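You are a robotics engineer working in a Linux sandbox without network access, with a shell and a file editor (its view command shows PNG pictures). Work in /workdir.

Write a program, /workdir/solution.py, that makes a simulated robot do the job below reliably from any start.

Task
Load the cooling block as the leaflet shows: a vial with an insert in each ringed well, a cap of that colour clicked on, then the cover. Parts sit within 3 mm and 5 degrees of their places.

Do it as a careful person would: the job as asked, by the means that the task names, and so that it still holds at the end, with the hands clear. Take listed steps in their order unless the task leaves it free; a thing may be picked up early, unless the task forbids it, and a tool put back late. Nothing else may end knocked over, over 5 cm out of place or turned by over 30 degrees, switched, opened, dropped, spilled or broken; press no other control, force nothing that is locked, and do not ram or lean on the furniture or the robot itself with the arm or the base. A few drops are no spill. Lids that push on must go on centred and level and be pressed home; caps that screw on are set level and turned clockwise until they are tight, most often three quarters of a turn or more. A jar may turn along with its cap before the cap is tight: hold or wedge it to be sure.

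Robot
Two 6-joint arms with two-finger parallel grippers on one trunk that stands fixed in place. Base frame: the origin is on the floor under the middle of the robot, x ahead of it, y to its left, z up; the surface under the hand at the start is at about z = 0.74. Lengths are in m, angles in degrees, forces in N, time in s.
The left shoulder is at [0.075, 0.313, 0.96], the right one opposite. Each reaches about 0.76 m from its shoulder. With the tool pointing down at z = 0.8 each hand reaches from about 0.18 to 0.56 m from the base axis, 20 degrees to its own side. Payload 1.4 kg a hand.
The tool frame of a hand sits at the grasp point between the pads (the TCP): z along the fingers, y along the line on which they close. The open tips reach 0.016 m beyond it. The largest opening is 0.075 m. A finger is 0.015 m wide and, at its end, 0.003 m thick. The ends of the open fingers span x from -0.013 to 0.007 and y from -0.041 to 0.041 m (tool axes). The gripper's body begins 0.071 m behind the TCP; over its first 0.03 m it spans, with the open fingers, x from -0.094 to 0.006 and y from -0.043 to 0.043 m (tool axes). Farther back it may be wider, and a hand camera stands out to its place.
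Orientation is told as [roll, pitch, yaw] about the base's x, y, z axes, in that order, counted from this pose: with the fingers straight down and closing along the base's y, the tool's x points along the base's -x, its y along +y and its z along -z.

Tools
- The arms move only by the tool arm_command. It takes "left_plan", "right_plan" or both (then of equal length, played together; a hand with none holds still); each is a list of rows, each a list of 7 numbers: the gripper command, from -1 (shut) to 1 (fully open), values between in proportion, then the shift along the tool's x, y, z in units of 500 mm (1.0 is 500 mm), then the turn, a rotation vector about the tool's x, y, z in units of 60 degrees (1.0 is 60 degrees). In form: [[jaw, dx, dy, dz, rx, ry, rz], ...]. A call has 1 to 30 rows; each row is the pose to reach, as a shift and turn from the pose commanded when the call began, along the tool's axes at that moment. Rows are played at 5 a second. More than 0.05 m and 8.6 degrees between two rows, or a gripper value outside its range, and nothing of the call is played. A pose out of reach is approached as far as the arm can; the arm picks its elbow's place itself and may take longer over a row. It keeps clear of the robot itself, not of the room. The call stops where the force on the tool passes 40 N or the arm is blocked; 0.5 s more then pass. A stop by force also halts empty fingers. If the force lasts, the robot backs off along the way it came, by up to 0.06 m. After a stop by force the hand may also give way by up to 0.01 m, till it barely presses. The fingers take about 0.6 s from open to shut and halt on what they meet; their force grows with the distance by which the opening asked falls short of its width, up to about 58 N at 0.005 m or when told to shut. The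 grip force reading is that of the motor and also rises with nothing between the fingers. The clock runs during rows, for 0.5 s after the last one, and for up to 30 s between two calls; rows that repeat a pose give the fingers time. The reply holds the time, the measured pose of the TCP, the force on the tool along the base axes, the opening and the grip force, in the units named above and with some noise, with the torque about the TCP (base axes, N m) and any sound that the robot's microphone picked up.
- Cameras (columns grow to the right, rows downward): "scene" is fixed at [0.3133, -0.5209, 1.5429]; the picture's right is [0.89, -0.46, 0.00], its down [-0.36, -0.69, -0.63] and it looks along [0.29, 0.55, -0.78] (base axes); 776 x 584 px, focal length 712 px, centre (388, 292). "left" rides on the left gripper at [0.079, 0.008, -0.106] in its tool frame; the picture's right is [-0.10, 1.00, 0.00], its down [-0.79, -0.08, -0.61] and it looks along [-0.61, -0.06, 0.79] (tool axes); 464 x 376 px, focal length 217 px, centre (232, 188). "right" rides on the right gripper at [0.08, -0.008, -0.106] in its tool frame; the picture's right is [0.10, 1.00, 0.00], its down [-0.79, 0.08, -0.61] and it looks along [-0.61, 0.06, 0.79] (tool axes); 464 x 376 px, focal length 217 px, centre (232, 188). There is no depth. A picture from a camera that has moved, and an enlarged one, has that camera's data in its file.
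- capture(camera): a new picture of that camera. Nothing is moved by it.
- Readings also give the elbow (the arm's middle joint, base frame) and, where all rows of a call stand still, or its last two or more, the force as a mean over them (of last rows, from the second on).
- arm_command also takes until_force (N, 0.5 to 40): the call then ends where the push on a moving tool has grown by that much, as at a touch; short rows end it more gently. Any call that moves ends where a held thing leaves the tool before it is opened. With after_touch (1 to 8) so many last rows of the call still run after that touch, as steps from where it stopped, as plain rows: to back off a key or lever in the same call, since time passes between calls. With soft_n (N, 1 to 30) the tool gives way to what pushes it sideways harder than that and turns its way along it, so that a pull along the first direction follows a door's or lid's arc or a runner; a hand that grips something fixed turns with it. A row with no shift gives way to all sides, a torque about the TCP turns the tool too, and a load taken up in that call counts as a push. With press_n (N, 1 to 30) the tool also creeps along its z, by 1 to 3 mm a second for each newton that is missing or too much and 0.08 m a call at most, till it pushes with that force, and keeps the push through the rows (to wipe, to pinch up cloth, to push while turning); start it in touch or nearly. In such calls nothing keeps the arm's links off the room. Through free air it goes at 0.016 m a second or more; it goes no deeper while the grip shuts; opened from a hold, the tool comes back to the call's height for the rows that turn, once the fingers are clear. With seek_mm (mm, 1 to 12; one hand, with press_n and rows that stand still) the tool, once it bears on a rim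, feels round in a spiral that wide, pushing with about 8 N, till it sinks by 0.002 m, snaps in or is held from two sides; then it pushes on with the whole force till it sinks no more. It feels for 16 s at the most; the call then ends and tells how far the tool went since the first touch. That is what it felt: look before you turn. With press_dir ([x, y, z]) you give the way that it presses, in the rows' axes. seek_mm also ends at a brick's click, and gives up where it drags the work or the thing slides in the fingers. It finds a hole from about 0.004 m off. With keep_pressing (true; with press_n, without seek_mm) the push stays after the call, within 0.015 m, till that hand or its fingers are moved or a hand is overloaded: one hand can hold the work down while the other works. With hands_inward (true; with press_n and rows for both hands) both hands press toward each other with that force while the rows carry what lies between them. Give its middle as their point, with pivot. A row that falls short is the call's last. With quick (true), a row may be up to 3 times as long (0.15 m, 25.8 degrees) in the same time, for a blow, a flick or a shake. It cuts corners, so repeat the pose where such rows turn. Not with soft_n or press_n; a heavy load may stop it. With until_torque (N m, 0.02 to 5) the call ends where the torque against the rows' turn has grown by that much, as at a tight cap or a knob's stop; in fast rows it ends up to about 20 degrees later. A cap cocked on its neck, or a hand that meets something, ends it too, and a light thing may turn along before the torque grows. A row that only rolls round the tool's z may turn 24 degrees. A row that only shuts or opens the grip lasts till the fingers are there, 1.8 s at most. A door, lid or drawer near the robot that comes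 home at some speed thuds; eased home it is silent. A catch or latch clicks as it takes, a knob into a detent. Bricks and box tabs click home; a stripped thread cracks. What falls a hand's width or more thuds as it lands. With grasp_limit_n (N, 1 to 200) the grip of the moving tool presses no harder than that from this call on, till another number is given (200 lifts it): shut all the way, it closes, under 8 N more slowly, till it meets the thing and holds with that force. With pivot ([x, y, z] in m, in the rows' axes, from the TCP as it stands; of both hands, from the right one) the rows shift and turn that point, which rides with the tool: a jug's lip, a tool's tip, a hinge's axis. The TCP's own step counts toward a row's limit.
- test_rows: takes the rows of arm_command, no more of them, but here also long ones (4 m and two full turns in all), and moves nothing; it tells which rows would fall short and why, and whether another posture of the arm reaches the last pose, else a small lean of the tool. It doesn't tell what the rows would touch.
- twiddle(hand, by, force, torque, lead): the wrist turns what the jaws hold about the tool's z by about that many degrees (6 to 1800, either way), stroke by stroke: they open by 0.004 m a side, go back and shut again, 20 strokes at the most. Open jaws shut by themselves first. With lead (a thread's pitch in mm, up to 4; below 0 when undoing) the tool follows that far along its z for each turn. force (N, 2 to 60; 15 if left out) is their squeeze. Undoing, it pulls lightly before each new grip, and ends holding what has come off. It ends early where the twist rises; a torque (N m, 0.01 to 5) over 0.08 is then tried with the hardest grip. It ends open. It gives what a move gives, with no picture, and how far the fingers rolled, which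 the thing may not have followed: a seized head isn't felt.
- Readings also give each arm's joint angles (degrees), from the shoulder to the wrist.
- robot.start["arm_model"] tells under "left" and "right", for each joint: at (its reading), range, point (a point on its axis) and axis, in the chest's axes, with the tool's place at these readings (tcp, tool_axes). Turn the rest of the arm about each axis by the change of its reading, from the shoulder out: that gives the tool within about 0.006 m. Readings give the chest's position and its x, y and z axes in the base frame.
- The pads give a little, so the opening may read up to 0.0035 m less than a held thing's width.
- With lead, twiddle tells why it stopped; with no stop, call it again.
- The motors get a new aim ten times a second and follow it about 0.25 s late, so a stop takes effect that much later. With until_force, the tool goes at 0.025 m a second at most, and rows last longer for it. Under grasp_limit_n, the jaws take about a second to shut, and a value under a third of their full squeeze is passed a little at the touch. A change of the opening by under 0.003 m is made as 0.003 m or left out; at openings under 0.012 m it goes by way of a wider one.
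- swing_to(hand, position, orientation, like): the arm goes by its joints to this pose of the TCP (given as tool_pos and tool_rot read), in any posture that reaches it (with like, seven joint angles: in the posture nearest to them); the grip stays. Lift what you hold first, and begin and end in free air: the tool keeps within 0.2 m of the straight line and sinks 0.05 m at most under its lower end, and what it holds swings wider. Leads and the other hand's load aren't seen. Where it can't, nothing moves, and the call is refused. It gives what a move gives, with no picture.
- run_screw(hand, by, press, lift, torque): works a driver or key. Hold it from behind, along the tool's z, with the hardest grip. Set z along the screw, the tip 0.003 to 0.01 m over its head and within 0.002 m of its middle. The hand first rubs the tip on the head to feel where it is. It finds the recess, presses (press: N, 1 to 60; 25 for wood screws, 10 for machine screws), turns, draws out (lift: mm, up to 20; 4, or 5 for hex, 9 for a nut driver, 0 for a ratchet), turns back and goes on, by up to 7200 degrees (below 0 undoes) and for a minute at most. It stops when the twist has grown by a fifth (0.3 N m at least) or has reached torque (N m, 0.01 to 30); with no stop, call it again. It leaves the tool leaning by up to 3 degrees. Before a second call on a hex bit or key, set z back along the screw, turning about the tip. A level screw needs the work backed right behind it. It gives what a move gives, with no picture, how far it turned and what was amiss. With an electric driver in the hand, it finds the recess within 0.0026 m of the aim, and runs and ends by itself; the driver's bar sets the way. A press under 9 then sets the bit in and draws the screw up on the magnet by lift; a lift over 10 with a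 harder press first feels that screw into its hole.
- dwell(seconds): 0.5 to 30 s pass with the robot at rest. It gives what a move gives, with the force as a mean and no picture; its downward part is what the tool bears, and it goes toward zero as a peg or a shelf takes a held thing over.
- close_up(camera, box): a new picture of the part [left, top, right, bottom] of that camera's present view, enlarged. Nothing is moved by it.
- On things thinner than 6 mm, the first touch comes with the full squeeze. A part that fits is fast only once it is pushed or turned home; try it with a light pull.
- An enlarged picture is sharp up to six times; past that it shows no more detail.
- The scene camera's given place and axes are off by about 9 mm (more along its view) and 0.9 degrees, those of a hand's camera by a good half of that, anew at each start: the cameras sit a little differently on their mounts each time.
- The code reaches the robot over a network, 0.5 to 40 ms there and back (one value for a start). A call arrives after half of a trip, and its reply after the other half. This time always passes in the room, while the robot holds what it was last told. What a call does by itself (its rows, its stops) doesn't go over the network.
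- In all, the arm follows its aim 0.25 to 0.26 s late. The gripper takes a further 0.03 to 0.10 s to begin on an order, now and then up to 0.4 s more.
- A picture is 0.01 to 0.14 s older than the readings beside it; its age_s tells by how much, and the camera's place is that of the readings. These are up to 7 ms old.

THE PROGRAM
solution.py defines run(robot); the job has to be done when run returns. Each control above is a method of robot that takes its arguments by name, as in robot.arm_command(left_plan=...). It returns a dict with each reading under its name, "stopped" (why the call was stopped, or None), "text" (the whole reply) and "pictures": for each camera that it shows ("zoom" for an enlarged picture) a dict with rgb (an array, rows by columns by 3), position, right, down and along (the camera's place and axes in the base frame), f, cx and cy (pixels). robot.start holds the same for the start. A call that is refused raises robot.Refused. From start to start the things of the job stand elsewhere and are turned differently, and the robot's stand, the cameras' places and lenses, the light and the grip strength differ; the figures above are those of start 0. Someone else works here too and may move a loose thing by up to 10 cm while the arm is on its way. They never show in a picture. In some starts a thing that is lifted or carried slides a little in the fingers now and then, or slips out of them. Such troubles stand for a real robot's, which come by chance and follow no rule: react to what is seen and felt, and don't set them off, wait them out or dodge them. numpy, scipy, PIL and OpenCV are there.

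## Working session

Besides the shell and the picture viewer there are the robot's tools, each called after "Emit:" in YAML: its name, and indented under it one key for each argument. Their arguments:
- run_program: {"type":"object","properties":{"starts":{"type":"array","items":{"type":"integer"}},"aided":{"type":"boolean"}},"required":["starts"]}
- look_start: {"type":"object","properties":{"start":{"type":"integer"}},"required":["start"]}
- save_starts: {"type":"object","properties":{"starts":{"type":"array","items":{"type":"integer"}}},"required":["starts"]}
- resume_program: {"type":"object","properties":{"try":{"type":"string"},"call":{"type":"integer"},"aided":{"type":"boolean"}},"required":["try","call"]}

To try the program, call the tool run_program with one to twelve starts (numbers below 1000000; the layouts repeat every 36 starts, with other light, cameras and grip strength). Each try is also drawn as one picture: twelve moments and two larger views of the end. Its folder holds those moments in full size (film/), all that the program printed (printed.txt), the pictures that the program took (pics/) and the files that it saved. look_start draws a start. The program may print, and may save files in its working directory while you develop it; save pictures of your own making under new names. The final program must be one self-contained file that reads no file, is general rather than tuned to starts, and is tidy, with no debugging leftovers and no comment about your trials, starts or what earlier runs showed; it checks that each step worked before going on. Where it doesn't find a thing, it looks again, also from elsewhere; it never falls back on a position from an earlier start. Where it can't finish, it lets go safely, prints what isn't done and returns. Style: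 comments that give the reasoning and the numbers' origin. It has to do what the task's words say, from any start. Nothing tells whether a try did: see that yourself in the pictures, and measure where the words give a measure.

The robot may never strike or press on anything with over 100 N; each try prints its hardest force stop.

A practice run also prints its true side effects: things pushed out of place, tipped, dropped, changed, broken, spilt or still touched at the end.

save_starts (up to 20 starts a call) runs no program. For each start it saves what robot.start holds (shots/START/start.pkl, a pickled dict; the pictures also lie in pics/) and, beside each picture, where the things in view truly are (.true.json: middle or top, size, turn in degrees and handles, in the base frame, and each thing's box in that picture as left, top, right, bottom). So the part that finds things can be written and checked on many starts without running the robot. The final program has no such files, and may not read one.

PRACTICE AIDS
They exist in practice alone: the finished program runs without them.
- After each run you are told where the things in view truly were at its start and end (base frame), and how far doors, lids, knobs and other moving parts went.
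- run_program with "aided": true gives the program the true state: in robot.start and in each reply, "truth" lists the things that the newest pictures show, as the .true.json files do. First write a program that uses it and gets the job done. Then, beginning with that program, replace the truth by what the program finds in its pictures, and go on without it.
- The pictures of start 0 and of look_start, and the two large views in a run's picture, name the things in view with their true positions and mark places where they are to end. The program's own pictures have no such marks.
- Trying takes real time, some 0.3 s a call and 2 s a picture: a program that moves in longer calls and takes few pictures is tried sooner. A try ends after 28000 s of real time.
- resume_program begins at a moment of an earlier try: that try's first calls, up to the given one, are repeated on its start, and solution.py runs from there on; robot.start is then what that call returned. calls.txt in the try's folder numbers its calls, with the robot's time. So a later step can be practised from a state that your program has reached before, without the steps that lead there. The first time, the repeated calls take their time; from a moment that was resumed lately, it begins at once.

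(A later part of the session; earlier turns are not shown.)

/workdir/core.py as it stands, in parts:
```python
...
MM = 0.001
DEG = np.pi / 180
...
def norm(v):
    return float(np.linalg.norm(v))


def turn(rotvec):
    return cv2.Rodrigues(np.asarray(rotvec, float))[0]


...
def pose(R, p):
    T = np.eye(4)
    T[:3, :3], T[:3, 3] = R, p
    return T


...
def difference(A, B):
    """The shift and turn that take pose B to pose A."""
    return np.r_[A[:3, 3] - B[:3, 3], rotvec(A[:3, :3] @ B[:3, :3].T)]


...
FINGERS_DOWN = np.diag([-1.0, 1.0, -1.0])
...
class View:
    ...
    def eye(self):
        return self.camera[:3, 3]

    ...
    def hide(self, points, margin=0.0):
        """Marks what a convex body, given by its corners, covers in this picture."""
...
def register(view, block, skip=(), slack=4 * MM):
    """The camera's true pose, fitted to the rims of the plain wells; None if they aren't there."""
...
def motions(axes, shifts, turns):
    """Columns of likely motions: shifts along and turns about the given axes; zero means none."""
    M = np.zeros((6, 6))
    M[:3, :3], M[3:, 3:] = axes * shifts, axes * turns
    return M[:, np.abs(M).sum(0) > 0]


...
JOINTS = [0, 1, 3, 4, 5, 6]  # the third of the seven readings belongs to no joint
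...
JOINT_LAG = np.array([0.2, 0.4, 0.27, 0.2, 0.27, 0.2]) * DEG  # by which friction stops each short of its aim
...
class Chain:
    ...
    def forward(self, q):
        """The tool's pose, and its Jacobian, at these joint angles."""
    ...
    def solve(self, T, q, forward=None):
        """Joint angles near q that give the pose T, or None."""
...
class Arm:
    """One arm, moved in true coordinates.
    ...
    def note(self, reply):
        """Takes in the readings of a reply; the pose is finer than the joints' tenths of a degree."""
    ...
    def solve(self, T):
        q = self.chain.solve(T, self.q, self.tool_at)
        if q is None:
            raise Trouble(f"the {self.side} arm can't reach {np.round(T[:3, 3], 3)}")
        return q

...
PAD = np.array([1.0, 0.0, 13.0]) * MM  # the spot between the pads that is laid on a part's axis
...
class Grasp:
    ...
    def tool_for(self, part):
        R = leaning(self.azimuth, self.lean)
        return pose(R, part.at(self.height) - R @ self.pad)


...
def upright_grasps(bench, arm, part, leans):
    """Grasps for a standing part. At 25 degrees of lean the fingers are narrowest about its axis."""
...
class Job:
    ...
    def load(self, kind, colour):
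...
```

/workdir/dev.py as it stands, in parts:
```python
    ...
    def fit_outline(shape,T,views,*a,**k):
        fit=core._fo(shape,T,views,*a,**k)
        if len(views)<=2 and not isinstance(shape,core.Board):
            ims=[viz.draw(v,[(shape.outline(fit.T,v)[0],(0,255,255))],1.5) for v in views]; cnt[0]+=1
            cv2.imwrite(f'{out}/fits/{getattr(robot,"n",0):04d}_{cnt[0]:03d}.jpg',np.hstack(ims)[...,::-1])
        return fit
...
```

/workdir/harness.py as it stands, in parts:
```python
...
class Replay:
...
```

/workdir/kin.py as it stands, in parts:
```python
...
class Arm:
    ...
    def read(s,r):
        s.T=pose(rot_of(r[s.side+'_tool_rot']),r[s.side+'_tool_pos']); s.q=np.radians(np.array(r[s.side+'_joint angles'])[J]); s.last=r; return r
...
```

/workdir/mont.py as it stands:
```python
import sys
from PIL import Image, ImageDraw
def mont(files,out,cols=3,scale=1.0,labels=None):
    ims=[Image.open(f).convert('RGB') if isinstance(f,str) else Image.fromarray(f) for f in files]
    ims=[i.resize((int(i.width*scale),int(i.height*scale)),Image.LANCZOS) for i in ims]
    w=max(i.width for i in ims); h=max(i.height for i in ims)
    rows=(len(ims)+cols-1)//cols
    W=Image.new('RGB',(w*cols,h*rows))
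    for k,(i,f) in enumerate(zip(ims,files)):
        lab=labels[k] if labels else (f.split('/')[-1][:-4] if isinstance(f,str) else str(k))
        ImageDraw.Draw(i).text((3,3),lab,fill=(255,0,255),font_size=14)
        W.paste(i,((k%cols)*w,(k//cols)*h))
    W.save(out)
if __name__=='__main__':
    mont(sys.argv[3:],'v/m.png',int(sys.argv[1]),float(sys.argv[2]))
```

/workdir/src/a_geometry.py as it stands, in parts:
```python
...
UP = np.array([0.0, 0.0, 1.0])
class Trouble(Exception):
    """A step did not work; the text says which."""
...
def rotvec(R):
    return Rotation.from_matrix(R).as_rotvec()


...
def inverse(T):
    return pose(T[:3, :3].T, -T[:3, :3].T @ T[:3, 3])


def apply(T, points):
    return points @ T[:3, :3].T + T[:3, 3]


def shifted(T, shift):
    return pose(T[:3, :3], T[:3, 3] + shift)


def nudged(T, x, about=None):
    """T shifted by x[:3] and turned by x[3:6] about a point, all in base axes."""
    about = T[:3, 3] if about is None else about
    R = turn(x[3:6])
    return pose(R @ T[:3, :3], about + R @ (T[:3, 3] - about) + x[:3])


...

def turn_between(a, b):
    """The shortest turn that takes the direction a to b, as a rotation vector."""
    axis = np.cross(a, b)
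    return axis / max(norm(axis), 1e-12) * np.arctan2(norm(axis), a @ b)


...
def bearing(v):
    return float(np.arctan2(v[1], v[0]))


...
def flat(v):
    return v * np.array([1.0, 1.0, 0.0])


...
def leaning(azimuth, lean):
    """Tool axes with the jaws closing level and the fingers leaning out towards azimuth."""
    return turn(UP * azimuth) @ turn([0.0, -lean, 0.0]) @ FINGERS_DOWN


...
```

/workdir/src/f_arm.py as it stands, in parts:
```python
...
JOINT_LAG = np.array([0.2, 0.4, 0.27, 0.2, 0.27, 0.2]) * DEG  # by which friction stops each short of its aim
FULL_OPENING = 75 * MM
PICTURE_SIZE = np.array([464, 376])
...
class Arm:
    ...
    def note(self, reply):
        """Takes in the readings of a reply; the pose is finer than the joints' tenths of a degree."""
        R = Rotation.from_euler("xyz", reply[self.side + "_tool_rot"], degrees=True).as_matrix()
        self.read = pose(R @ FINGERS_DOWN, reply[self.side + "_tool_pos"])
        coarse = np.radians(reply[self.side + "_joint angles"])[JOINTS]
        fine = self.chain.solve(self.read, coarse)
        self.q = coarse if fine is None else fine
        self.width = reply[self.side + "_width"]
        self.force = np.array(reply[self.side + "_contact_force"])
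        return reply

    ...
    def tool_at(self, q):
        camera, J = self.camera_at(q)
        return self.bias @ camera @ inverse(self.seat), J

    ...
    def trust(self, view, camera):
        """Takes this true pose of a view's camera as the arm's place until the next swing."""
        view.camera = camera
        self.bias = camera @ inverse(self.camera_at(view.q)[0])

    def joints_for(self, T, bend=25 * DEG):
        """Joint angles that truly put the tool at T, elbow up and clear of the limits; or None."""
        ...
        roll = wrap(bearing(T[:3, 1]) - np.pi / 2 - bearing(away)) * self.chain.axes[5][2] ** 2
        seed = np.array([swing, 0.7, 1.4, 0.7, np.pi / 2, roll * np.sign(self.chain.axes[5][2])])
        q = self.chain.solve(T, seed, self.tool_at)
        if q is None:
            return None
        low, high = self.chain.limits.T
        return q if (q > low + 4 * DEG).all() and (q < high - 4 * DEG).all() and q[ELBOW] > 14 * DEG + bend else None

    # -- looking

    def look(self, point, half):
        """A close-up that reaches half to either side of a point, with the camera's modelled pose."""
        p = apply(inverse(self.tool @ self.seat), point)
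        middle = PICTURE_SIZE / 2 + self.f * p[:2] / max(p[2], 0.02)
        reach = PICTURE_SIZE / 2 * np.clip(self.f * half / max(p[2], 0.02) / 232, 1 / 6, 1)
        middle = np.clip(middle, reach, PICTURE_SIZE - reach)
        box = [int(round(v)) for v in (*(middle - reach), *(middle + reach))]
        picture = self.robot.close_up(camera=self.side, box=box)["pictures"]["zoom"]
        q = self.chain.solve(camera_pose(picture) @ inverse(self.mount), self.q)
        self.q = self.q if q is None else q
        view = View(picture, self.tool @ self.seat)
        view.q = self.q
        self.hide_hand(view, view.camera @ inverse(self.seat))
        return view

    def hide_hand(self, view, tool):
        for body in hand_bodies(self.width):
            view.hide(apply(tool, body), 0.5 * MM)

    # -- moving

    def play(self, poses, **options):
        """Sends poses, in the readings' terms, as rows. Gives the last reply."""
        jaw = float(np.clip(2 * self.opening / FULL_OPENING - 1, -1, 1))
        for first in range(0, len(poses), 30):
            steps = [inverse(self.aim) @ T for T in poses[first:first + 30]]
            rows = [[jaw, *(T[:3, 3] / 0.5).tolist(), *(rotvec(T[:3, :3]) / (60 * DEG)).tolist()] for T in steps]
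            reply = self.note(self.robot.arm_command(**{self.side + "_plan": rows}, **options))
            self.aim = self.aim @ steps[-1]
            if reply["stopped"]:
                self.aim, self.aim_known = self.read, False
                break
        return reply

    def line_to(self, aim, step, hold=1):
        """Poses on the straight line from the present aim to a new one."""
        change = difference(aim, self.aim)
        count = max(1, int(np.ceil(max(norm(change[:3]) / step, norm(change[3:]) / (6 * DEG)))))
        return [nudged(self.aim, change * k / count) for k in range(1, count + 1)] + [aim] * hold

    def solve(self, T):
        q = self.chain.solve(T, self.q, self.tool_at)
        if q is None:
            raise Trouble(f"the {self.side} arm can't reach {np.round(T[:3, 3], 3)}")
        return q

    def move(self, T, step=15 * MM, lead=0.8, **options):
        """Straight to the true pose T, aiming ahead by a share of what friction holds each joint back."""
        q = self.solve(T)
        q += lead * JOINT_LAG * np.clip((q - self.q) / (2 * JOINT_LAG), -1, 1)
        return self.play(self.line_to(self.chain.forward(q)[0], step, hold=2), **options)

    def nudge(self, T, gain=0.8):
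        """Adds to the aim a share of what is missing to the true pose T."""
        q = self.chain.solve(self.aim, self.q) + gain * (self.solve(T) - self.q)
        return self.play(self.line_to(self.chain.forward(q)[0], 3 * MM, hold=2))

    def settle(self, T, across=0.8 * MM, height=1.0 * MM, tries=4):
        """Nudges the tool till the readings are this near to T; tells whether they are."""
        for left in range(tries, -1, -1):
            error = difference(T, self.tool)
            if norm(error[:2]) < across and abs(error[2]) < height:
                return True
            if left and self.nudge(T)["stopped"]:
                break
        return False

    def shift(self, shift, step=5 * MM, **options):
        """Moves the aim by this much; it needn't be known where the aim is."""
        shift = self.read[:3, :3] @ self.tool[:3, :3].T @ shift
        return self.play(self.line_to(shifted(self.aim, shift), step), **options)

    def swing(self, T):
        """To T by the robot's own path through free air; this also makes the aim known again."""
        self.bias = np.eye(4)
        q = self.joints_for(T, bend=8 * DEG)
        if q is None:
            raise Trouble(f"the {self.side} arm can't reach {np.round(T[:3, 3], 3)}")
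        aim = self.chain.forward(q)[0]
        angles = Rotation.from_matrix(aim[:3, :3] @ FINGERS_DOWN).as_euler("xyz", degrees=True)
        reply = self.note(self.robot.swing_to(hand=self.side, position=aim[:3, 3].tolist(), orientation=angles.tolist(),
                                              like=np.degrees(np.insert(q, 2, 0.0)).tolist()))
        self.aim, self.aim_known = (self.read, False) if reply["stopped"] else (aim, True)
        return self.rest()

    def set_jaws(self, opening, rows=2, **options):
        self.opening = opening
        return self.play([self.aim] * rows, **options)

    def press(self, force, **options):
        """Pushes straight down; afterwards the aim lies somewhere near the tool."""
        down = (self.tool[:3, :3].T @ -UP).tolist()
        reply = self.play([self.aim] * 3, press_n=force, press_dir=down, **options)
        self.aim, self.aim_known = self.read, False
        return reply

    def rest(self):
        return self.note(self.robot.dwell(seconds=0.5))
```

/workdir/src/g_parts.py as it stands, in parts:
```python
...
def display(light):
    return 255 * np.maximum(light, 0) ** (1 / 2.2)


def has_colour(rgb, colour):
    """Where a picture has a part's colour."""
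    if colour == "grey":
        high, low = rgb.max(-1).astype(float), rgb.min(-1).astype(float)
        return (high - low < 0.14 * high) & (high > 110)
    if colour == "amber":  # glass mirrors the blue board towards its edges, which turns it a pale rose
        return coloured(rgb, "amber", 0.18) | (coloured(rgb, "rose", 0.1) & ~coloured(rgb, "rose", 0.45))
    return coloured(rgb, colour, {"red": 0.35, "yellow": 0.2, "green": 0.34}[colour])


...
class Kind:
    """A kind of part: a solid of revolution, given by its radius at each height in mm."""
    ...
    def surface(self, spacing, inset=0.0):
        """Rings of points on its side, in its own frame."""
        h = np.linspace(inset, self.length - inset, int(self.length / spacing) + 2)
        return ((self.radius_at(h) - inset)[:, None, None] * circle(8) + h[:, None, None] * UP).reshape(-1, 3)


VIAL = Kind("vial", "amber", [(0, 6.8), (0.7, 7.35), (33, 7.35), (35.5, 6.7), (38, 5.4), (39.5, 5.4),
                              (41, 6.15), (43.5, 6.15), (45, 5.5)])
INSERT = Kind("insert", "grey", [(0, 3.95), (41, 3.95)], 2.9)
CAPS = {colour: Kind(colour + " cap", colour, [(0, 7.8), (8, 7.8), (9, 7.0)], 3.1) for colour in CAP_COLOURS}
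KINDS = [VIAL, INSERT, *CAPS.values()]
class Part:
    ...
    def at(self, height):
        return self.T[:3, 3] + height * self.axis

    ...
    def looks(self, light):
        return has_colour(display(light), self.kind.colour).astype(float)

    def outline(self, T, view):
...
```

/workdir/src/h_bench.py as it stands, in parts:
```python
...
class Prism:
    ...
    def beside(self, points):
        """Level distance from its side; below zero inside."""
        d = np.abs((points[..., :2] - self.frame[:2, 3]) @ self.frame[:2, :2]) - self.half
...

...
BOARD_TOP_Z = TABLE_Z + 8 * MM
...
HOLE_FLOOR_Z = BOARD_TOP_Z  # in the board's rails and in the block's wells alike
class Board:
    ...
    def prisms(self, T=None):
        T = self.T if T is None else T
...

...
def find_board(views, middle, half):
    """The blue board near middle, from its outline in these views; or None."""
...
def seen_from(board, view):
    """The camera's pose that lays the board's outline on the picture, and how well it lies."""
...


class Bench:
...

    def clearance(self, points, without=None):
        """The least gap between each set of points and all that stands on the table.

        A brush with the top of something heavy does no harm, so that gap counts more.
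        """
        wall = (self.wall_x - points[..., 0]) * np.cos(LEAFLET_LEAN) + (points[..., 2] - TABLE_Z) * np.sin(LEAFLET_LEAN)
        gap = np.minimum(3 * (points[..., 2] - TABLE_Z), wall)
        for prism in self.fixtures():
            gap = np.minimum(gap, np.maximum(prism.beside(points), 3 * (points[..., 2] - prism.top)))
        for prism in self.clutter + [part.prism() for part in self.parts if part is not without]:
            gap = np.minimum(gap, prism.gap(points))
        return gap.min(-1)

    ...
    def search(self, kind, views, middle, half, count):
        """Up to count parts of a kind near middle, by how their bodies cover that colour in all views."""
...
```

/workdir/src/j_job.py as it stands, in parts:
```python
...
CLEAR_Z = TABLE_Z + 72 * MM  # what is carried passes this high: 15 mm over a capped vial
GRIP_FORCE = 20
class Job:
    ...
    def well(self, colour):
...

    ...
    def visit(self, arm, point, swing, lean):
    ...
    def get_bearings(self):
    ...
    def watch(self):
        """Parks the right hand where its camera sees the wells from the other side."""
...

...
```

```bash
cd /workdir && cat > an9.py <<'E'
import pickle,sys
from core import *
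np.set_printoptions(precision=2,suppress=True,linewidth=200)
start,log,_=pickle.load(open(sys.argv[1]+'/calls.pkl','rb'))
class R: pass
r=R(); r.start=start; arm=Arm(r,'left')
print(start['arm_model']['left'])
for name,kw,rep in log[:26]:
    arm.note(rep); c=np.radians(rep['left_joint angles'])[JOINTS]
    d=difference(arm.read,arm.chain.forward(c)[0])
    print(name[:5],np.array(rep['left_joint angles'])[JOINTS],rep['left_tool_pos'],rep['left_tool_rot'],(arm.q-c)/DEG,d[:3]*1000,d[3:]/DEG)
print(log[5][2]['text'])
E
python an9.py runs/017_start0 | cut -c1-260
```

```text
{'at': [-41.8, 23.26, 0.0, 80.66, 75.51, 90.8, -41.62], 'range': [[-148.0, 173.0], [-88.0, 118.0], [0.0, 0.0], [2.0, 175.0], [-88.0, 88.0], [2.0, 178.0], [-118.0, 118.0]], 'point': [[0.06, 0.3, -0.0409], [0.0749, 0.3133, 0.0], [0.0749, 0.3133, 0.0], [0.1526, 0
swing [36.4 42.5 72.1 40.3 89.8  0. ] [0.4689, -0.002, 0.8712] [-0.2, -25.1, -36.4] [-0.06  0.04 -0.15  0.11 -0.02 -0.05] [0.47 0.27 0.33] [0.   0.   0.01]
dwell [36.2 42.4 71.8 40.5 89.8  0. ] [0.4699, -0.001, 0.8728] [-0.2, -25.2, -36.2] [-0.01  0.02  0.01  0.07 -0.   -0.01] [-0.23  0.32 -0.33] [0.06 0.08 0.01]
arm_c [36.2 43.3 75.4 36.2 89.8  0. ] [0.4691, 0.0, 0.8512] [-0.2, -25.2, -36.1] [-0.05  0.01 -0.09 -0.01  0.02  0.05] [0.68 0.07 0.44] [-0.06 -0.08  0.11]
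arm_c [36.2 43.3 75.7 36.  90.2  0.2] [0.4687, 0.0016, 0.8499] [0.1, -25.0, -35.9] [-0.06 -0.03 -0.07  0.11  0.    0.03] [0.3  0.41 0.52] [-0.    0.01  0.08]
arm_c [36.2 43.2 75.8 35.6 89.8  0.2] [0.4686, -0.0001, 0.8495] [-0.3, -25.3, -35.9] [-0.02  0.04  0.05  0.01  0.02  0.05] [-0.18  0.42 -0.63] [0.06 0.09 0.08]
arm_c [36.3 43.2 76.  35.2 90.3  0.4] [0.4697, 0.0001, 0.8492] [0.1, -25.5, -35.9] [-0.08  0.06 -0.07  0.11 -0.06 -0.11] [ 0.2   0.64 -0.31] [ 0.06  0.09 -0.04]
arm_c [36.3 43.3 76.  35.7 90.4  0.3] [0.4684, 0.0014, 0.8483] [0.3, -25.1, -35.9] [-0.05 -0.04  0.05 -0.1   0.05  0.03] [0.5  0.31 0.19] [-0.03 -0.1   0.09]
arm_c [36.3 43.3 76.3 35.1 90.7  0.3] [0.4698, 0.0017, 0.8472] [0.5, -25.3, -36.0] [-0.11  0.07 -0.14  0.07 -0.12 -0.12] [0.68 0.42 0.03] [-0.04  0.04 -0.05]
arm_c [36.3 43.3 76.5 35.1 90.8  0.3] [0.4691, 0.0028, 0.8463] [0.7, -25.1, -36.0] [-0.1   0.03 -0.1   0.08 -0.01 -0.11] [0.67 0.66 0.19] [ 0.03 -0.01 -0.01]
arm_c [36.3 43.3 76.5 35.6 90.7  0.2] [0.4669, 0.0038, 0.8455] [0.6, -24.6, -36.1] [-0.08 -0.02  0.06 -0.03 -0.05 -0.09] [ 0.26  0.61 -0.07] [-0.    0.01 -0.02]
arm_c [36.3 43.3 76.5 36.3 91.   0.2] [0.4653, 0.0058, 0.845] [1.0, -23.9, -36.1] [-0.02  0.06 -0.14  0.09  0.07 -0.03] [0.48 0.19 0.13] [ 0.07 -0.04  0.02]
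swing [36.2 42.9 72.7 39.6 90.   0.1] [0.4695, 0.0001, 0.8657] [0.0, -24.8, -36.1] [-0.02  0.02 -0.2   0.19  0.04 -0.02] [0.32 0.1  0.72] [ 0.04 -0.02  0.02]
dwell [36.2 42.9 72.7 39.6 90.1  0.1] [0.4695, 0.0002, 0.8655] [0.0, -24.8, -36.1] [-0.03  0.01 -0.15  0.14 -0.07 -0.03] [ 0.15 -0.04  0.52] [-0.04  0.03 -0.03]
arm_c [36.2 43.8 75.1 36.2 90.1  0.1] [0.4691, 0.0004, 0.8478] [0.0, -24.8, -36.1] [-0.02  0.03 -0.01  0.08 -0.06 -0.02] [-0.28  0.19 -0.31] [ 0.02  0.11 -0.03]
arm_c [36.3 43.8 75.1 36.2 89.8  0.1] [0.4686, -0.0007, 0.8485] [-0.3, -24.9, -36.1] [-0.08 -0.04 -0.02  0.06 -0.05  0.02] [0.26 0.51 0.39] [-0.04  0.03  0.07]
arm_c [36.3 43.8 75.  36.5 89.5  0.2] [0.4675, -0.0009, 0.8482] [-0.6, -24.6, -36.1] [-0.09  0.07 -0.11  0.15 -0.05 -0.09] [ 0.29  0.65 -0.13] [ 0.05  0.09 -0.02]
arm_c [36.2 43.8 74.7 36.7 89.2  0.2] [0.4677, -0.0017, 0.8493] [-0.8, -24.8, -36.0] [ 0.01 -0.04  0.16 -0.12  0.09 -0.  ] [-0.12  0.28 -0.42] [ 0.07 -0.05  0.03]
arm_c [36.3 43.8 75.  36.1 89.8  0.2] [0.4692, -0.001, 0.8484] [-0.3, -25.0, -36.1] [-0.09  0.03  0.01  0.07 -0.05 -0.1 ] [ 0.14  0.82 -0.35] [ 0.06  0.09 -0.02]
arm_c [36.2 43.9 74.7 36.8 88.6  0.2] [0.4666, -0.0029, 0.8491] [-1.5, -24.6, -36.0] [-0.04  0.02 -0.11  0.09 -0.03 -0.05] [0.31 0.12 0.3 ] [-0.01  0.   -0.02]
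arm_c [36.2 43.9 74.6 36.8 88.3  0.2] [0.4665, -0.0034, 0.8494] [-1.8, -24.7, -36.0] [-0.09 -0.03  0.05 -0.01 -0.05 -0.09] [0.31 0.62 0.05] [-0.01  0.   -0.02]
arm_c [36.2 43.9 74.6 36.7 88.4  0.2] [0.4674, -0.0036, 0.8498] [-1.7, -24.8, -36.0] [-0.1   0.05 -0.17  0.12 -0.05 -0.1 ] [0.7  0.44 0.35] [-0.01  0.   -0.02]
arm_c [36.1 44.  74.1 36.4 88.4  0.2] [0.47, -0.0051, 0.8513] [-1.7, -25.4, -35.9] [-0.03  0.02  0.01  0.07 -0.02 -0.04] [-0.19  0.38 -0.29] [ 0.05  0.08 -0.02]
swing [36.1 43.1 72.8 39.9 89.8  0.1] [0.4681, 0.0016, 0.8623] [-0.2, -24.2, -36.0] [-0.03  0.08 -0.11  0.03  0.03 -0.03] [ 0.43  0.13 -0.13] [ 0.04 -0.02  0.02]
dwell [36.2 43.1 72.8 39.9 89.8  0.1] [0.4675, 0.0008, 0.8623] [-0.2, -24.2, -36.1] [-0.01  0.08 -0.1   0.03  0.04 -0.01] [ 0.35  0.04 -0.13] [ 0.04 -0.02  0.02]
arm_c [36.3 43.6 75.3 36.1 90.   0.1] [0.4689, -0.0002, 0.8488] [0.0, -25.0, -36.1] [-0.05  0.03 -0.05  0.02  0.07  0.05] [ 0.42  0.39 -0.05] [ 0.04 -0.02  0.12]
arm_c [36.2 43.6 75.3 36.4 90.3  0.3] [0.4686, 0.0016, 0.8486] [0.2, -24.7, -35.9] [-0.02  0.01 -0.04  0.03  0.02 -0.04] [0.17 0.16 0.06] [ 0.03 -0.02 -0.01]
clock: 8.1
left_tool_pos: [0.4697, 0.0001, 0.8492]
left_tool_rot: [0.1, -25.5, -35.9]
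left_contact_force: [0.6, 0.4, 0.2]
left_mean force: [0.9, -0.74, 0.02]
left_ft_torque: [-0.03, 0.01, -0.01]
left_width: 0.075
left_finger_force: 0.1
left_joint angles: [36.3, 43.2, 0.0, 76.0, 35.2, 90.3, 0.4]
left_elbow: [0.222, 0.1809, 1.1521]
right_tool_pos: [0.2662, -0.0664, 0.9616]
right_tool_rot: [-0.4, -0.1, -0.1]
right_contact_force: [0.8, 0.9, -0.2]
right_mean force: [-0.05, 0.21, -0.13]
right_ft_torque: [0.0, -0.02, -0.01]
right_width: 0.075
right_finger_force: 0.1
right_joint angles: [43.2, 15.6, 0.0, 90.9, 73.6, 90.4, 43.3]
right_elbow: [0.126, -0.2381, 1.214]
left joints allow a turn about the tool's z of: [10.0, -120.0]
chest position: [-0.0002, -0.0002, 0.9599]
chest axes: [[1.0, 0.0, 0.0], [0.0, 1.0, 0.0], [0.0, 0.0, 1.0]]
```

```bash
cd /workdir && cat > an10.py <<'E'
import pickle,sys
from core import *
np.set_printoptions(precision=2,suppress=True,linewidth=200)
def seqs(d):
    start,log,_=pickle.load(open(d+'/calls.pkl','rb'))
    class R: pass
    r=R(); r.start=start; arm=Arm(r,'left'); ch=arm.chain
    out=[]
    for name,kw,rep in log:
        if not isinstance(rep,dict) or 'left_tool_pos' not in rep: continue
        arm.note(rep); c=np.radians(rep['left_joint angles'])[JOINTS]
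        T,J=ch.forward(c); w=1/np.r_[[0.06*MM]*3,[0.04*DEG]*3]
        A=np.r_[J*w[:,None],np.eye(6)/(0.04*DEG)]
        q=c+np.linalg.lstsq(A,np.r_[difference(arm.read,T)*w,np.zeros(6)],rcond=None)[0]
        out.append((name,kw,q,rep))
    return ch,out
def evalu(data,gain,lag,clipit=True,show=False):
    E=[]
    for ch,out in data:
        a=None;q=None
        for name,kw,qn,rep in out:
            if name=='swing_to' and kw['hand']=='left':
                R=Rotation.from_euler('xyz',kw['orientation'],degrees=True).as_matrix()@FINGERS_DOWN
                a=ch.solve(pose(R,kw['position']),qn); qs=q
            elif name=='dwell' and a is not None and qs is not None:
                s=np.clip((qn-qs)/(0.3*DEG),-1,1); a=a+gain*np.abs(s)*(qn+np.sign(s)*lag-a); qs=None
            elif name=='arm_command' and 'left_plan' in kw and a is not None:
                if 'press_n' in kw or rep['stopped']: a=None; q=qn; continue
                row=np.array(kw['left_plan'][-1]); step=pose(turn(row[4:]*60*DEG),row[1:4]*0.5)
                a=ch.solve(ch.forward(a)[0]@step,a)
                if a is None: continue
                pred=np.clip(q,a-lag,a+lag)
                if norm(row[1:])>1e-6:
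                    e=(ch.forward(qn)[0]-ch.forward(pred)[0])[:3,3]*1000
                    E.append(np.r_[e,norm(row[1:4])*500,(qn-pred)/DEG])
                s=np.clip((qn-q)/(0.15*DEG),-1,1)
                a=a+gain*s*s*(qn+np.sign(s)*lag-a)
                if clipit: a=np.clip(a,qn-1.1*lag,qn+1.1*lag)
            q=qn
    return np.array(E)
if __name__=='__main__':
    data=[seqs(d) for d in sys.argv[1:]]
    for gain,cl in ((0,False),(0,True),(0.3,True),(0.6,True),(1,True)):
      for k in (0.8,1,1.2):
        E=evalu(data,gain,JOINT_LAG*k,cl); sm=E[:,3]<12
        print(gain,cl,k,len(E),'small',np.median(np.abs(E[sm,:3]),0)*1.48,'big',np.median(np.abs(E[~sm,:3]),0)*1.48,np.median(np.abs(E[sm,4:]),0)*1.48)
E
python an10.py runs/017_start0; python an10.py runs/015_start8
```

```text
0 False 0.8 81 small [0.62 0.48 0.8 ] big [0.8  0.59 1.78] [0.05 0.05 0.26 0.25 0.12 0.06]
0 False 1 81 small [0.7  0.62 0.78] big [0.94 0.91 1.72] [0.06 0.04 0.25 0.25 0.1  0.04]
0 False 1.2 81 small [0.78 0.84 0.94] big [1.24 1.15 2.91] [0.07 0.04 0.25 0.25 0.08 0.04]
0 True 0.8 81 small [0.67 0.7  0.89] big [0.8  0.59 1.78] [0.05 0.05 0.28 0.26 0.14 0.06]
0 True 1 81 small [0.62 0.74 0.95] big [0.94 0.91 1.72] [0.06 0.05 0.27 0.24 0.1  0.05]
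0 True 1.2 81 small [0.64 0.89 0.92] big [1.24 1.15 2.91] [0.07 0.04 0.27 0.24 0.08 0.04]
0.3 True 0.8 81 small [0.87 0.64 0.8 ] big [0.76 0.43 1.18] [0.05 0.05 0.27 0.25 0.13 0.06]
0.3 True 1 81 small [0.68 0.61 0.8 ] big [1.01 0.92 1.29] [0.06 0.04 0.26 0.26 0.09 0.05]
0.3 True 1.2 81 small [0.66 0.94 0.84] big [1.41 1.22 2.58] [0.07 0.04 0.26 0.27 0.07 0.03]
0.6 True 0.8 81 small [0.69 0.64 0.82] big [0.94 0.38 1.78] [0.05 0.05 0.26 0.29 0.13 0.05]
0.6 True 1 81 small [0.65 0.75 0.78] big [1.22 0.9  0.87] [0.06 0.05 0.26 0.3  0.1  0.05]
0.6 True 1.2 81 small [0.74 0.86 0.8 ] big [1.53 1.33 2.69] [0.07 0.04 0.27 0.31 0.08 0.03]
1 True 0.8 81 small [0.82 0.67 0.92] big [0.98 0.83 2.48] [0.06 0.05 0.34 0.32 0.14 0.06]
1 True 1 81 small [0.82 0.72 0.8 ] big [1.49 1.15 0.41] [0.07 0.05 0.35 0.32 0.12 0.05]
1 True 1.2 81 small [0.95 0.9  0.97] big [1.73 1.52 2.93] [0.07 0.04 0.35 0.32 0.1  0.04]
0 False 0.8 125 small [1.01 0.72 1.04] big [1.26 0.93 1.13] [0.07 0.09 0.22 0.31 0.06 0.06]
0 False 1 125 small [0.93 0.78 1.01] big [1.35 0.84 1.5 ] [0.06 0.07 0.21 0.26 0.06 0.06]
0 False 1.2 125 small [0.95 0.87 1.13] big [1.35 0.84 2.12] [0.07 0.05 0.23 0.24 0.06 0.05]
0 True 0.8 125 small [0.91 0.62 1.08] big [1.29 0.96 2.12] [0.05 0.11 0.29 0.22 0.06 0.05]
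0 True 1 125 small [1.04 0.65 1.14] big [1.26 0.89 1.92] [0.06 0.07 0.27 0.23 0.06 0.04]
0 True 1.2 125 small [1.01 0.59 1.21] big [1.54 0.8  2.02] [0.06 0.07 0.28 0.26 0.06 0.04]
0.3 True 0.8 125 small [0.91 0.69 1.17] big [1.24 0.88 1.98] [0.05 0.1  0.27 0.22 0.07 0.05]
0.3 True 1 125 small [0.9  0.66 1.06] big [1.37 0.87 1.65] [0.06 0.08 0.27 0.22 0.07 0.04]
0.3 True 1.2 125 small [0.89 0.72 1.03] big [1.4  0.96 1.7 ] [0.07 0.07 0.25 0.25 0.06 0.04]
0.6 True 0.8 125 small [0.77 0.66 1.02] big [1.25 0.97 1.66] [0.05 0.07 0.24 0.21 0.07 0.04]
0.6 True 1 125 small [0.78 0.55 0.81] big [1.4  0.92 1.38] [0.06 0.07 0.23 0.22 0.06 0.04]
0.6 True 1.2 125 small [0.74 0.72 0.7 ] big [1.07 0.97 1.63] [0.06 0.05 0.27 0.24 0.07 0.04]
1 True 0.8 125 small [0.76 0.65 0.96] big [1.5  1.06 1.8 ] [0.06 0.06 0.26 0.26 0.07 0.05]
1 True 1 125 small [0.82 0.63 0.81] big [1.58 0.99 1.58] [0.06 0.05 0.25 0.26 0.08 0.04]
1 True 1.2 125 small [0.77 0.6  0.81] big [1.54 1.06 1.66] [0.07 0.06 0.26 0.3  0.08 0.04]
```

```bash
cd /workdir && ls runs/015_start8/pics | sed -n '1,400p' | grep png | tr '\n' ' ' | cut -c1-600; echo; python - <<'E'
import harness,numpy as np
from mont import mont
rp=harness.Replay('runs/015_start8')
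fs=[rp.index[i] for i in (182,183,223,224,226,227) if i in rp.index]
print(fs)
mont(fs,'v/m.png',3,1.1)
E
```

```text
000_left.png 000_right.png 000_scene.png 005_zoom.png 006_zoom.png 010_zoom.png 011_zoom.png 014_zoom.png 015_zoom.png 016_zoom.png 020_zoom.png 021_zoom.png 024_zoom.png 028_zoom.png 031_zoom.png 032_zoom.png 035_zoom.png 036_zoom.png 037_zoom.png 041_zoom.png 044_zoom.png 045_zoom.png 049_zoom.png 050_zoom.png 053_zoom.png 056_zoom.png 060_zoom.png 063_zoom.png 065_zoom.png 073_zoom.png 074_zoom.png 076_zoom.png 077_zoom.png 079_zoom.png 080_zoom.png 082_zoom.png 083_zoom.png 086_zoom.png 087_zoom.png 089_zoom.png 090_zoom.png 094_zoom.png 095_zoom.png 103_zoom.png 106_zoom.png 117_zoom.png 

['runs/015_start8/pics/207_zoom.png', 'runs/015_start8/pics/208_zoom.png', 'runs/015_start8/pics/252_zoom.png', 'runs/015_start8/pics/253_zoom.png', 'runs/015_start8/pics/255_zoom.png', 'runs/015_start8/pics/256_zoom.png']
```

View /workdir/v/m.png

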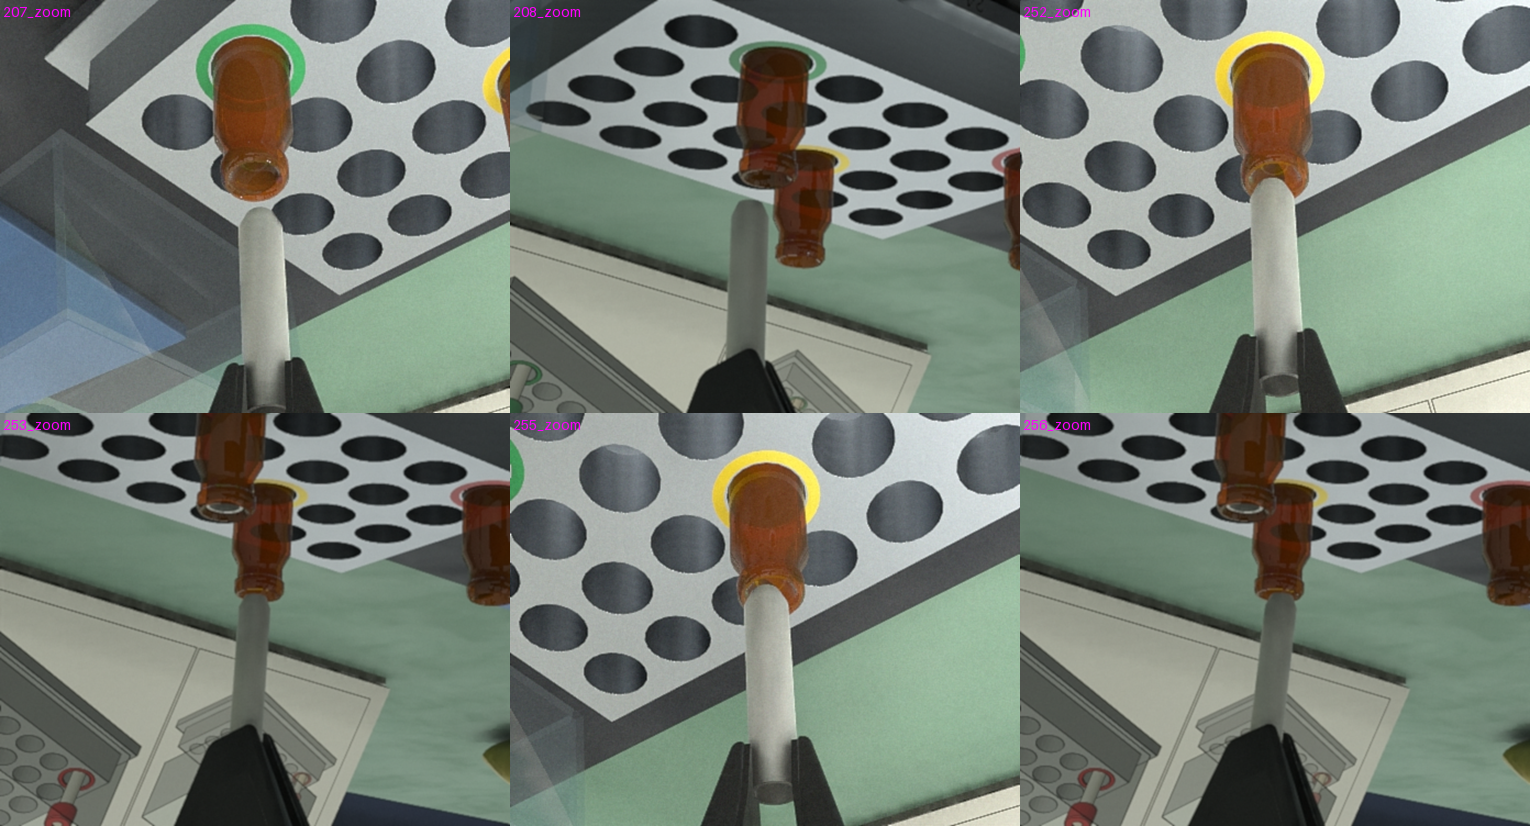

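```bash
cd /workdir && python - <<'E'
import re
def sub(f,a,b,n=1):
    s=open(f).read(); assert s.count(a)>=1,(f,a); open(f,'w').write(s.replace(a,b,n))
sub('src/g_parts.py','INSERT = Kind("insert", "grey", [(0, 3.95), (41, 3.95)], 2.9)','INSERT = Kind("insert", "grey", [(0, 2.4), (4, 3.95), (41, 3.95)], 2.9)')
sub('src/g_parts.py','''        return has_colour(display(light), self.kind.colour).astype(float)
''','''        return has_colour(display(light), self.kind.colour, 50).astype(float)
''')
sub('src/g_parts.py','def has_colour(rgb, colour):','def has_colour(rgb, colour, darkest=110):')
sub('src/g_parts.py','(high > 110)','(high > darkest)')
s=open('src/f_arm.py').read()
a=s.index('    # -- moving'); 
s=s[:a]+'''    # -- moving

    def play(self, poses, **options):
        """Sends poses, in the readings' terms, as rows. Gives the last reply."""
        jaw = float(np.clip(2 * self.opening / FULL_OPENING - 1, -1, 1))
        for first in range(0, len(poses), 30):
            steps = [inverse(self.aim) @ T for T in poses[first:first + 30]]
            rows = [[jaw, *(T[:3, 3] / 0.5).tolist(), *(rotvec(T[:3, :3]) / (60 * DEG)).tolist()] for T in steps]
            reply = self.note(self.robot.arm_command(**{self.side + "_plan": rows}, **options))
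            self.aim = self.aim @ steps[-1]
            if reply["stopped"]:
                self.aim, self.aim_known = self.read, False
                break
        return reply

    def aims_along(self, path):
        """Rows that lead from the present aim through these joint angles, and rest at the last."""
        poses = [self.aim]
        for q in path:
            poses += between(poses[-1], self.chain.forward(q)[0], 40 * MM)
        return poses[1:] + poses[-1:] * 2

    def move(self, *goals, step=15 * MM, touching=False, **options):
        """In straight lines through true poses, each joint aimed ahead by what friction holds it back."""
        first = q = self.q
        aims, start = [], self.tool
        for goal in goals:
            path = [q]
            for T in between(start, goal, step):
                path.append(self.chain.solve(T, path[-1], self.tool_at))
                if path[-1] is None:
                    raise Trouble(f"the {self.side} arm can't reach {np.round(T[:3, 3], 3)}")
            way = np.clip(np.gradient(path, axis=0) * len(path) / (0.4 * JOINT_LAG), -1, 1)
            aims += list(path + way * JOINT_LAG)
            q, start = path[-1], goal
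        reply = self.play(self.aims_along(aims), **options)
        if not touching and not reply["stopped"]:
            # Each call adds a little noise to the aim. A joint that has moved freely shows where its aim truly lies.
            moved = np.clip((self.q - first) / (0.15 * DEG), -1, 1) * way[-1]
            aim = aims[-1] + 0.5 * np.maximum(moved, 0) * (self.q + way[-1] * JOINT_LAG - aims[-1])
            self.aim = self.chain.forward(aim)[0]
        return reply

    def settle(self, T, across, height, tries=3):
        """Moves again till the tool is this near to T; tells whether it is."""
        for left in range(tries, -1, -1):
            error = difference(T, self.tool)
            if norm(error[:2]) < across and abs(error[2]) < height:
                return True
            if left and self.move(T, step=4 * MM)["stopped"]:
                break
        return False

    def swing(self, T):
        """To T by the robot's own path through free air; this also makes the aim known again."""
        self.bias = np.eye(4)
        q = self.joints_for(T, bend=8 * DEG)
        if q is None:
            raise Trouble(f"the {self.side} arm can't reach {np.round(T[:3, 3], 3)}")
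        aim = self.chain.forward(q)[0]
        angles = Rotation.from_matrix(aim[:3, :3] @ FINGERS_DOWN).as_euler("xyz", degrees=True)
        reply = self.note(self.robot.swing_to(hand=self.side, position=aim[:3, 3].tolist(), orientation=angles.tolist(),
                                              like=np.degrees(np.insert(q, 2, 0.0)).tolist()))
        self.aim, self.aim_known = (self.read, False) if reply["stopped"] else (aim, True)
        return self.rest()

    def set_jaws(self, opening, rows=2, **options):
        self.opening = opening
        return self.play([self.aim] * rows, **options)

    def push(self, q, point, forces):
        """Pushes straight down at a point with these forces in turn, while the joints stay at q.

        The joints are springs, the wrist's far softer than the shoulder's. An aim simply set
        lower would tip the hand and push sideways; so each joint is aimed by its own torque.
        """
        T, J = self.tool_at(q)
        torque = J.T @ np.r_[-UP, np.cross(point - T[:3, 3], -UP)]
        return self.play(self.aims_along([q + force * torque / JOINT_STIFFNESS for force in forces]))

    def rest(self):
        return self.note(self.robot.dwell(seconds=0.5))

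'''
s=s.replace('''FULL_OPENING =''','''JOINT_STIFFNESS = np.array([80, 80, 80, 10, 10, 10])  # N m per radian, from the torque read while pressing
FULL_OPENING =''')
s=s.replace('''        coarse = np.radians(reply[self.side + "_joint angles"])[JOINTS]
        fine = self.chain.solve(self.read, coarse)
        self.q = coarse if fine is None else fine
''','''        q = np.radians(reply[self.side + "_joint angles"])[JOINTS]
        T, J = self.chain.forward(q)
        weights = 0.04 * DEG / np.repeat([0.06 * MM, 0.04 * DEG], 3)
        J, missing = J * weights[:, None], difference(self.read, T) * weights
        self.q = q + np.linalg.solve(J.T @ J + np.eye(6), J.T @ missing)
''').replace("the pose is finer than the joints' tenths of a degree.","the pose refines the joints' tenths of a degree.")
open('src/f_arm.py','w').write(s)
sub('src/a_geometry.py','''def turn_between(a, b):''','''def between(A, B, step):
    """Poses on the straight way from A to B, at most step and 7 degrees apart."""
    change = difference(B, A)
    count = max(1, int(np.ceil(max(norm(change[:3]) / step, norm(change[3:]) / (7 * DEG)))))
    return [nudged(A, change * k / count) for k in range(1, count + 1)]


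def turn_between(a, b):''')
E
cat > ed.py <<'E'
def sub(f,a,b,n=1):
    f='/workdir/'+f
    s=open(f).read(); assert s.count(a)>=1,(f,a); open(f,'w').write(s.replace(a,b,n))
def cut(f,a,b,new):
    """replace from marker a up to (not including) marker b; b None = end"""
    f='/workdir/'+f
    s=open(f).read(); i=s.index(a); j=len(s) if b is None else s.index(b,i+1); open(f,'w').write(s[:i]+new+s[j:])
E
python - <<'E'
import sys; sys.path.insert(0,'/workdir')
from ed import *
cut('src/j_job.py','    # -- looking',None,'''    # -- looking

    def anchor(self, arm, view):
        """Finds the board in a view. A level shift counts as the board's own, since it slides easily;
        a change of height or tilt is the arm's error. Tells whether it showed."""
        bench = self.bench
        freedom = motions(np.eye(3), [2.5 * MM, 2.5 * MM, 0.8 * MM], [0.25 * DEG, 0.25 * DEG, 1.2 * DEG])
        fit = fit_outline(bench.board, bench.board.T, [view], freedom, bench.board.T[:3, 3], 7 * MM)
        self.log("board", fit.share, fit.visible, difference(fit.T, bench.board.T) * 1000)
        if fit.share < 0.5 or fit.agree.sum() < 40:
            return False
        level = pose(turn(UP * bearing(fit.T[:3, 0])), flat(fit.T[:3, 3]) + BOARD_TOP_Z * UP)
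        arm.trust(view, level @ inverse(fit.T) @ view.camera)
        bench.slide_board(level)
        return True

    def survey(self):
        arm, bench = self.left, self.bench
        middle = bench.block[:3, 3] * [1, 1, 0] + [0, 0.2, BOARD_TOP_Z]
        views = []
        for offset, swing, lean in (((-0.02, 0, 0.17), 0, 0), ((-0.02, -0.06, 0.16), 25, 5), ((-0.02, 0.06, 0.16), -25, 5)):
            if self.visit(arm, middle + offset, swing, lean):
                views.append(arm.look(middle, 0.17))
        bench.board = find_board(views, middle, 0.16)
        for view in views:
            camera, share = seen_from(bench.board, view)
            if share > 0.5:
                view.camera = camera
        bench.parts = [part for kind in KINDS for part in bench.search(kind, views, middle, 0.15, 3 if kind in (VIAL, INSERT) else 1)]
        self.log("survey", [(p.kind.name, bool(p.upright), p.middle.round(3).tolist()) for p in bench.parts])

    # -- carrying

    def travel(self, T, below):
        """Up, across and down to T; below is how far the hand or its load hangs under the TCP."""
        arm = self.left
        height = CLEAR_Z + below
        if arm.tool[2, 3] < height - 3 * MM:
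            arm.move(shifted(arm.tool, UP * (height - arm.tool[2, 3])), step=8 * MM)
        if not arm.aim_known:
            arm.swing(arm.tool)
        arm.bias = np.eye(4)
        over = shifted(T, UP * max(height - T[2, 3], 0))
        arm.move(over, step=30 * MM)

    def pick(self, part, grasp):
        arm = self.left
        arm.opening = grasp.opening
        self.travel(grasp.tool, 20 * MM)
        reach = part.kind.length - grasp.height + 10 * MM  # from here the fingertips are just above it
        for lift in (reach, 0.0):
            view = arm.look(part.middle, 0.07)
            self.anchor(arm, view)
            fit = part.fit([view], 0.6)
            self.log("pick look", fit.share, fit.visible, (fit.T[:3, 3] - part.T[:3, 3]) * 1000)
            part.T = fit.T
            T = shifted(grasp.tool_for(part), lift * UP)
            if not lift:
                arm.settle(shifted(T, reach * UP), 1.5 * MM, 4 * MM)
            arm.move(T, step=6 * MM)
        ok = arm.settle(T, 1.2 * MM, 1.0 * MM)
        self.log("at grasp", ok, difference(T, arm.tool) * 1000)
        reply = arm.set_jaws(2 * part.kind.radius - 3.5 * MM, 5, grasp_limit_n=GRIP_FORCE)
        self.log("grip", arm.width, reply["left_finger_force"])
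        grip = inverse(arm.tool) @ part.T
        # the pads centre it
        grip[1, 3] -= (grip[:3, 3] + grasp.height * grip[:3, 2])[1]
        self.grip = grip
        self.bench.parts.remove(part)
        arm.move(shifted(arm.tool, 22 * MM * UP), step=3 * MM, touching=True)

    def look_both(self, point, part):
        views = []
        for arm, half in ((self.left, 0.045), (self.right, 0.04)):
            view = arm.look(point, half)
            self.left.hide_hand(view, self.left.tool)
            hidden = view.hidden.copy()
            for other in self.bench.parts + [part]:
                view.hide(apply(other.T, other.kind.surface(20 * MM)), 1.5 * MM)
            camera = register(view, self.bench.block, self.rings.values(), 3 * MM)
            view.hidden = hidden
            if camera is not None:
                arm.trust(view, camera)
            else:
                self.log("no registration", arm.side)
            views.append(view)
        return views

    def measure(self, part, point):
        arm = self.left
        part.T = arm.tool @ self.grip
        views = self.look_both(point, part)
        part.T = arm.tool @ self.grip
        tool = arm.tool
        freedom = motions(tool[:3, :3], np.array([1.5, 0.6, 1.5]) * MM, np.array([1, 2, 1]) * DEG)
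        fit = fit_outline(part, part.T, views, freedom, apply(tool, PAD), 4 * MM)
        self.log("held", fit.shares, fit.visible, difference(inverse(tool) @ fit.T, self.grip) * 1000)
        part.T = fit.T
        self.grip = inverse(tool) @ fit.T
        return views

    def tool_to_put(self, part, foot):
        """The tool's pose that stands the held part upright with its foot here."""
        return nudged(self.left.tool, np.r_[foot - part.at(0), turn_between(part.axis, UP)], part.at(0))

    def fit_in(self, part, grasp, colour):
        arm = self.left
        cap = part.kind in CAPS.values()
        mouth = self.well(colour) if part.kind is VIAL else self.loaded[colour].top
        natural = bearing(mouth - arm.shoulder)
        for swing in (5, 0, 10, -10):
            R = leaning(natural + swing * DEG, grasp.lean)
            T = pose(R, mouth + 8 * MM * UP - R @ self.grip[:3, 3])
            if arm.joints_for(T) is not None:
                break
        self.travel(T, T[2, 3] - mouth[2] - 8 * MM)
        arm.move(T, step=8 * MM)
        pecks = 0
        for k in range(14):
            views = self.measure(part, mouth + 6 * MM * UP)
            if part.kind is not VIAL and k == 0:
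                vial = self.loaded[colour]
                fit = fit_outline(vial, vial.T, views, motions(np.eye(3), [0.3 * MM] * 3, [1 * DEG, 1 * DEG, 0]), vial.at(9 * MM), 2 * MM)
                self.log("vial", fit.shares, fit.visible, difference(fit.T, vial.T) * 1000)
                vial.T = fit.T
                mouth = vial.top
            error = part.at(0) - mouth
            self.log("error", error * 1000, "tilt", turn_between(UP, part.axis) / DEG, arm.force)
            if error[2] < (-1.5 if cap else -3) * MM:
                break
            above = self.tool_to_put(part, mouth + 2 * MM * UP)
            if error[2] < 0.5 * MM:
                arm.move(shifted(arm.tool, (2 * MM - error[2]) * UP), above, step=2 * MM)
            elif norm(error[:2]) > 1.5 * MM or error[2] > 5 * MM:
                arm.move(above, step=3 * MM)
            else:
                pecks += 1
                arm.move(self.tool_to_put(part, mouth + 1 * MM * UP), self.tool_to_put(part, mouth - 6 * MM * UP), step=1.5 * MM, touching=True)
        self.log("pecks", part.kind.name, pecks, k)
        if cap:
            q, point = arm.q, part.top
            for force in (4, 8, 12, 16, 20, 25):
                reply = arm.push(q, point, [force - 2, force])
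                self.log("push", force, [l for l in reply["text"].split("\\n") if "sound" in l or "hear" in l], reply["stopped"], arm.force)
                self.measure(part, mouth + 6 * MM * UP)
                self.log("   at", (part.at(0) - mouth) * 1000, turn_between(UP, part.axis) / DEG)
                if "click" in reply["text"]:
                    break
            arm.push(arm.q, point, [force / 2, 0])
        else:
            depth = 17 * MM if part.kind is VIAL else 28 * MM
            arm.move(self.tool_to_put(part, mouth - depth * UP), step=3 * MM, touching=True)
            self.log("down", ((arm.tool @ self.grip)[:3, 3] - mouth) * 1000, arm.force)
        arm.set_jaws(grasp.opening, 3)
        arm.move(shifted(arm.tool, 0.03 * UP), step=6 * MM)
        views = self.look_both(mouth, part)
        if part.kind is VIAL:
            part.T = pose(np.eye(3), flat(mouth) + HOLE_FLOOR_Z * UP)
            self.loaded[colour] = part
            self.bench.parts.append(part)
        if part.kind is not INSERT:
            fit = part.fit(views)
            self.log("placed", fit.shares, fit.visible, (fit.T[:3, 3] - mouth) * 1000, turn_between(UP, fit.T[:3, 2]) / DEG)

    def load(self, kind, colour):
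        arm = self.left
        part = min((p for p in self.bench.parts if p.kind is kind and p not in self.loaded.values()), key=lambda p: p.middle[1])
        mouth = self.well(colour) + 0.075 * UP
        leans = [l for l in (20, 25, 30, 35, 40) if arm.joints_for(pose(leaning(bearing(mouth - arm.shoulder), l * DEG), mouth)) is not None]
        grasp = next(g for g in upright_grasps(self.bench, arm, part, leans) if arm.joints_for(shifted(g.tool, 0.08 * UP)) is not None)
        self.log("==", kind.name, colour, "az", grasp.azimuth / DEG, "lean", grasp.lean / DEG, grasp.opening)
        self.pick(part, grasp)
        self.fit_in(part, grasp, colour)

    def run(self):
        self.get_bearings()
        self.watch()
        self.survey()
        for kind in (VIAL, INSERT, None):
            for colour in ("yellow", "green", "red"):
                self.load(kind or CAPS[colour], colour)
''')
sub('src/h_bench.py','''    def clearance(self''','''    def slide_board(self, T):
        """The board has slid to T, and what is on it with it."""
        for part in self.parts:
            if self.board.prisms()[0].beside(part.middle) < 0:
                part.T = T @ inverse(self.board.T) @ part.T
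        self.board.T = T

    def clearance(self''')
E
./build.sh; cat > solution.py <<'E'
import sys; sys.path.insert(0,'/workdir')
from dev import run
E
python -c "import core"
```

```text
(no output)
```

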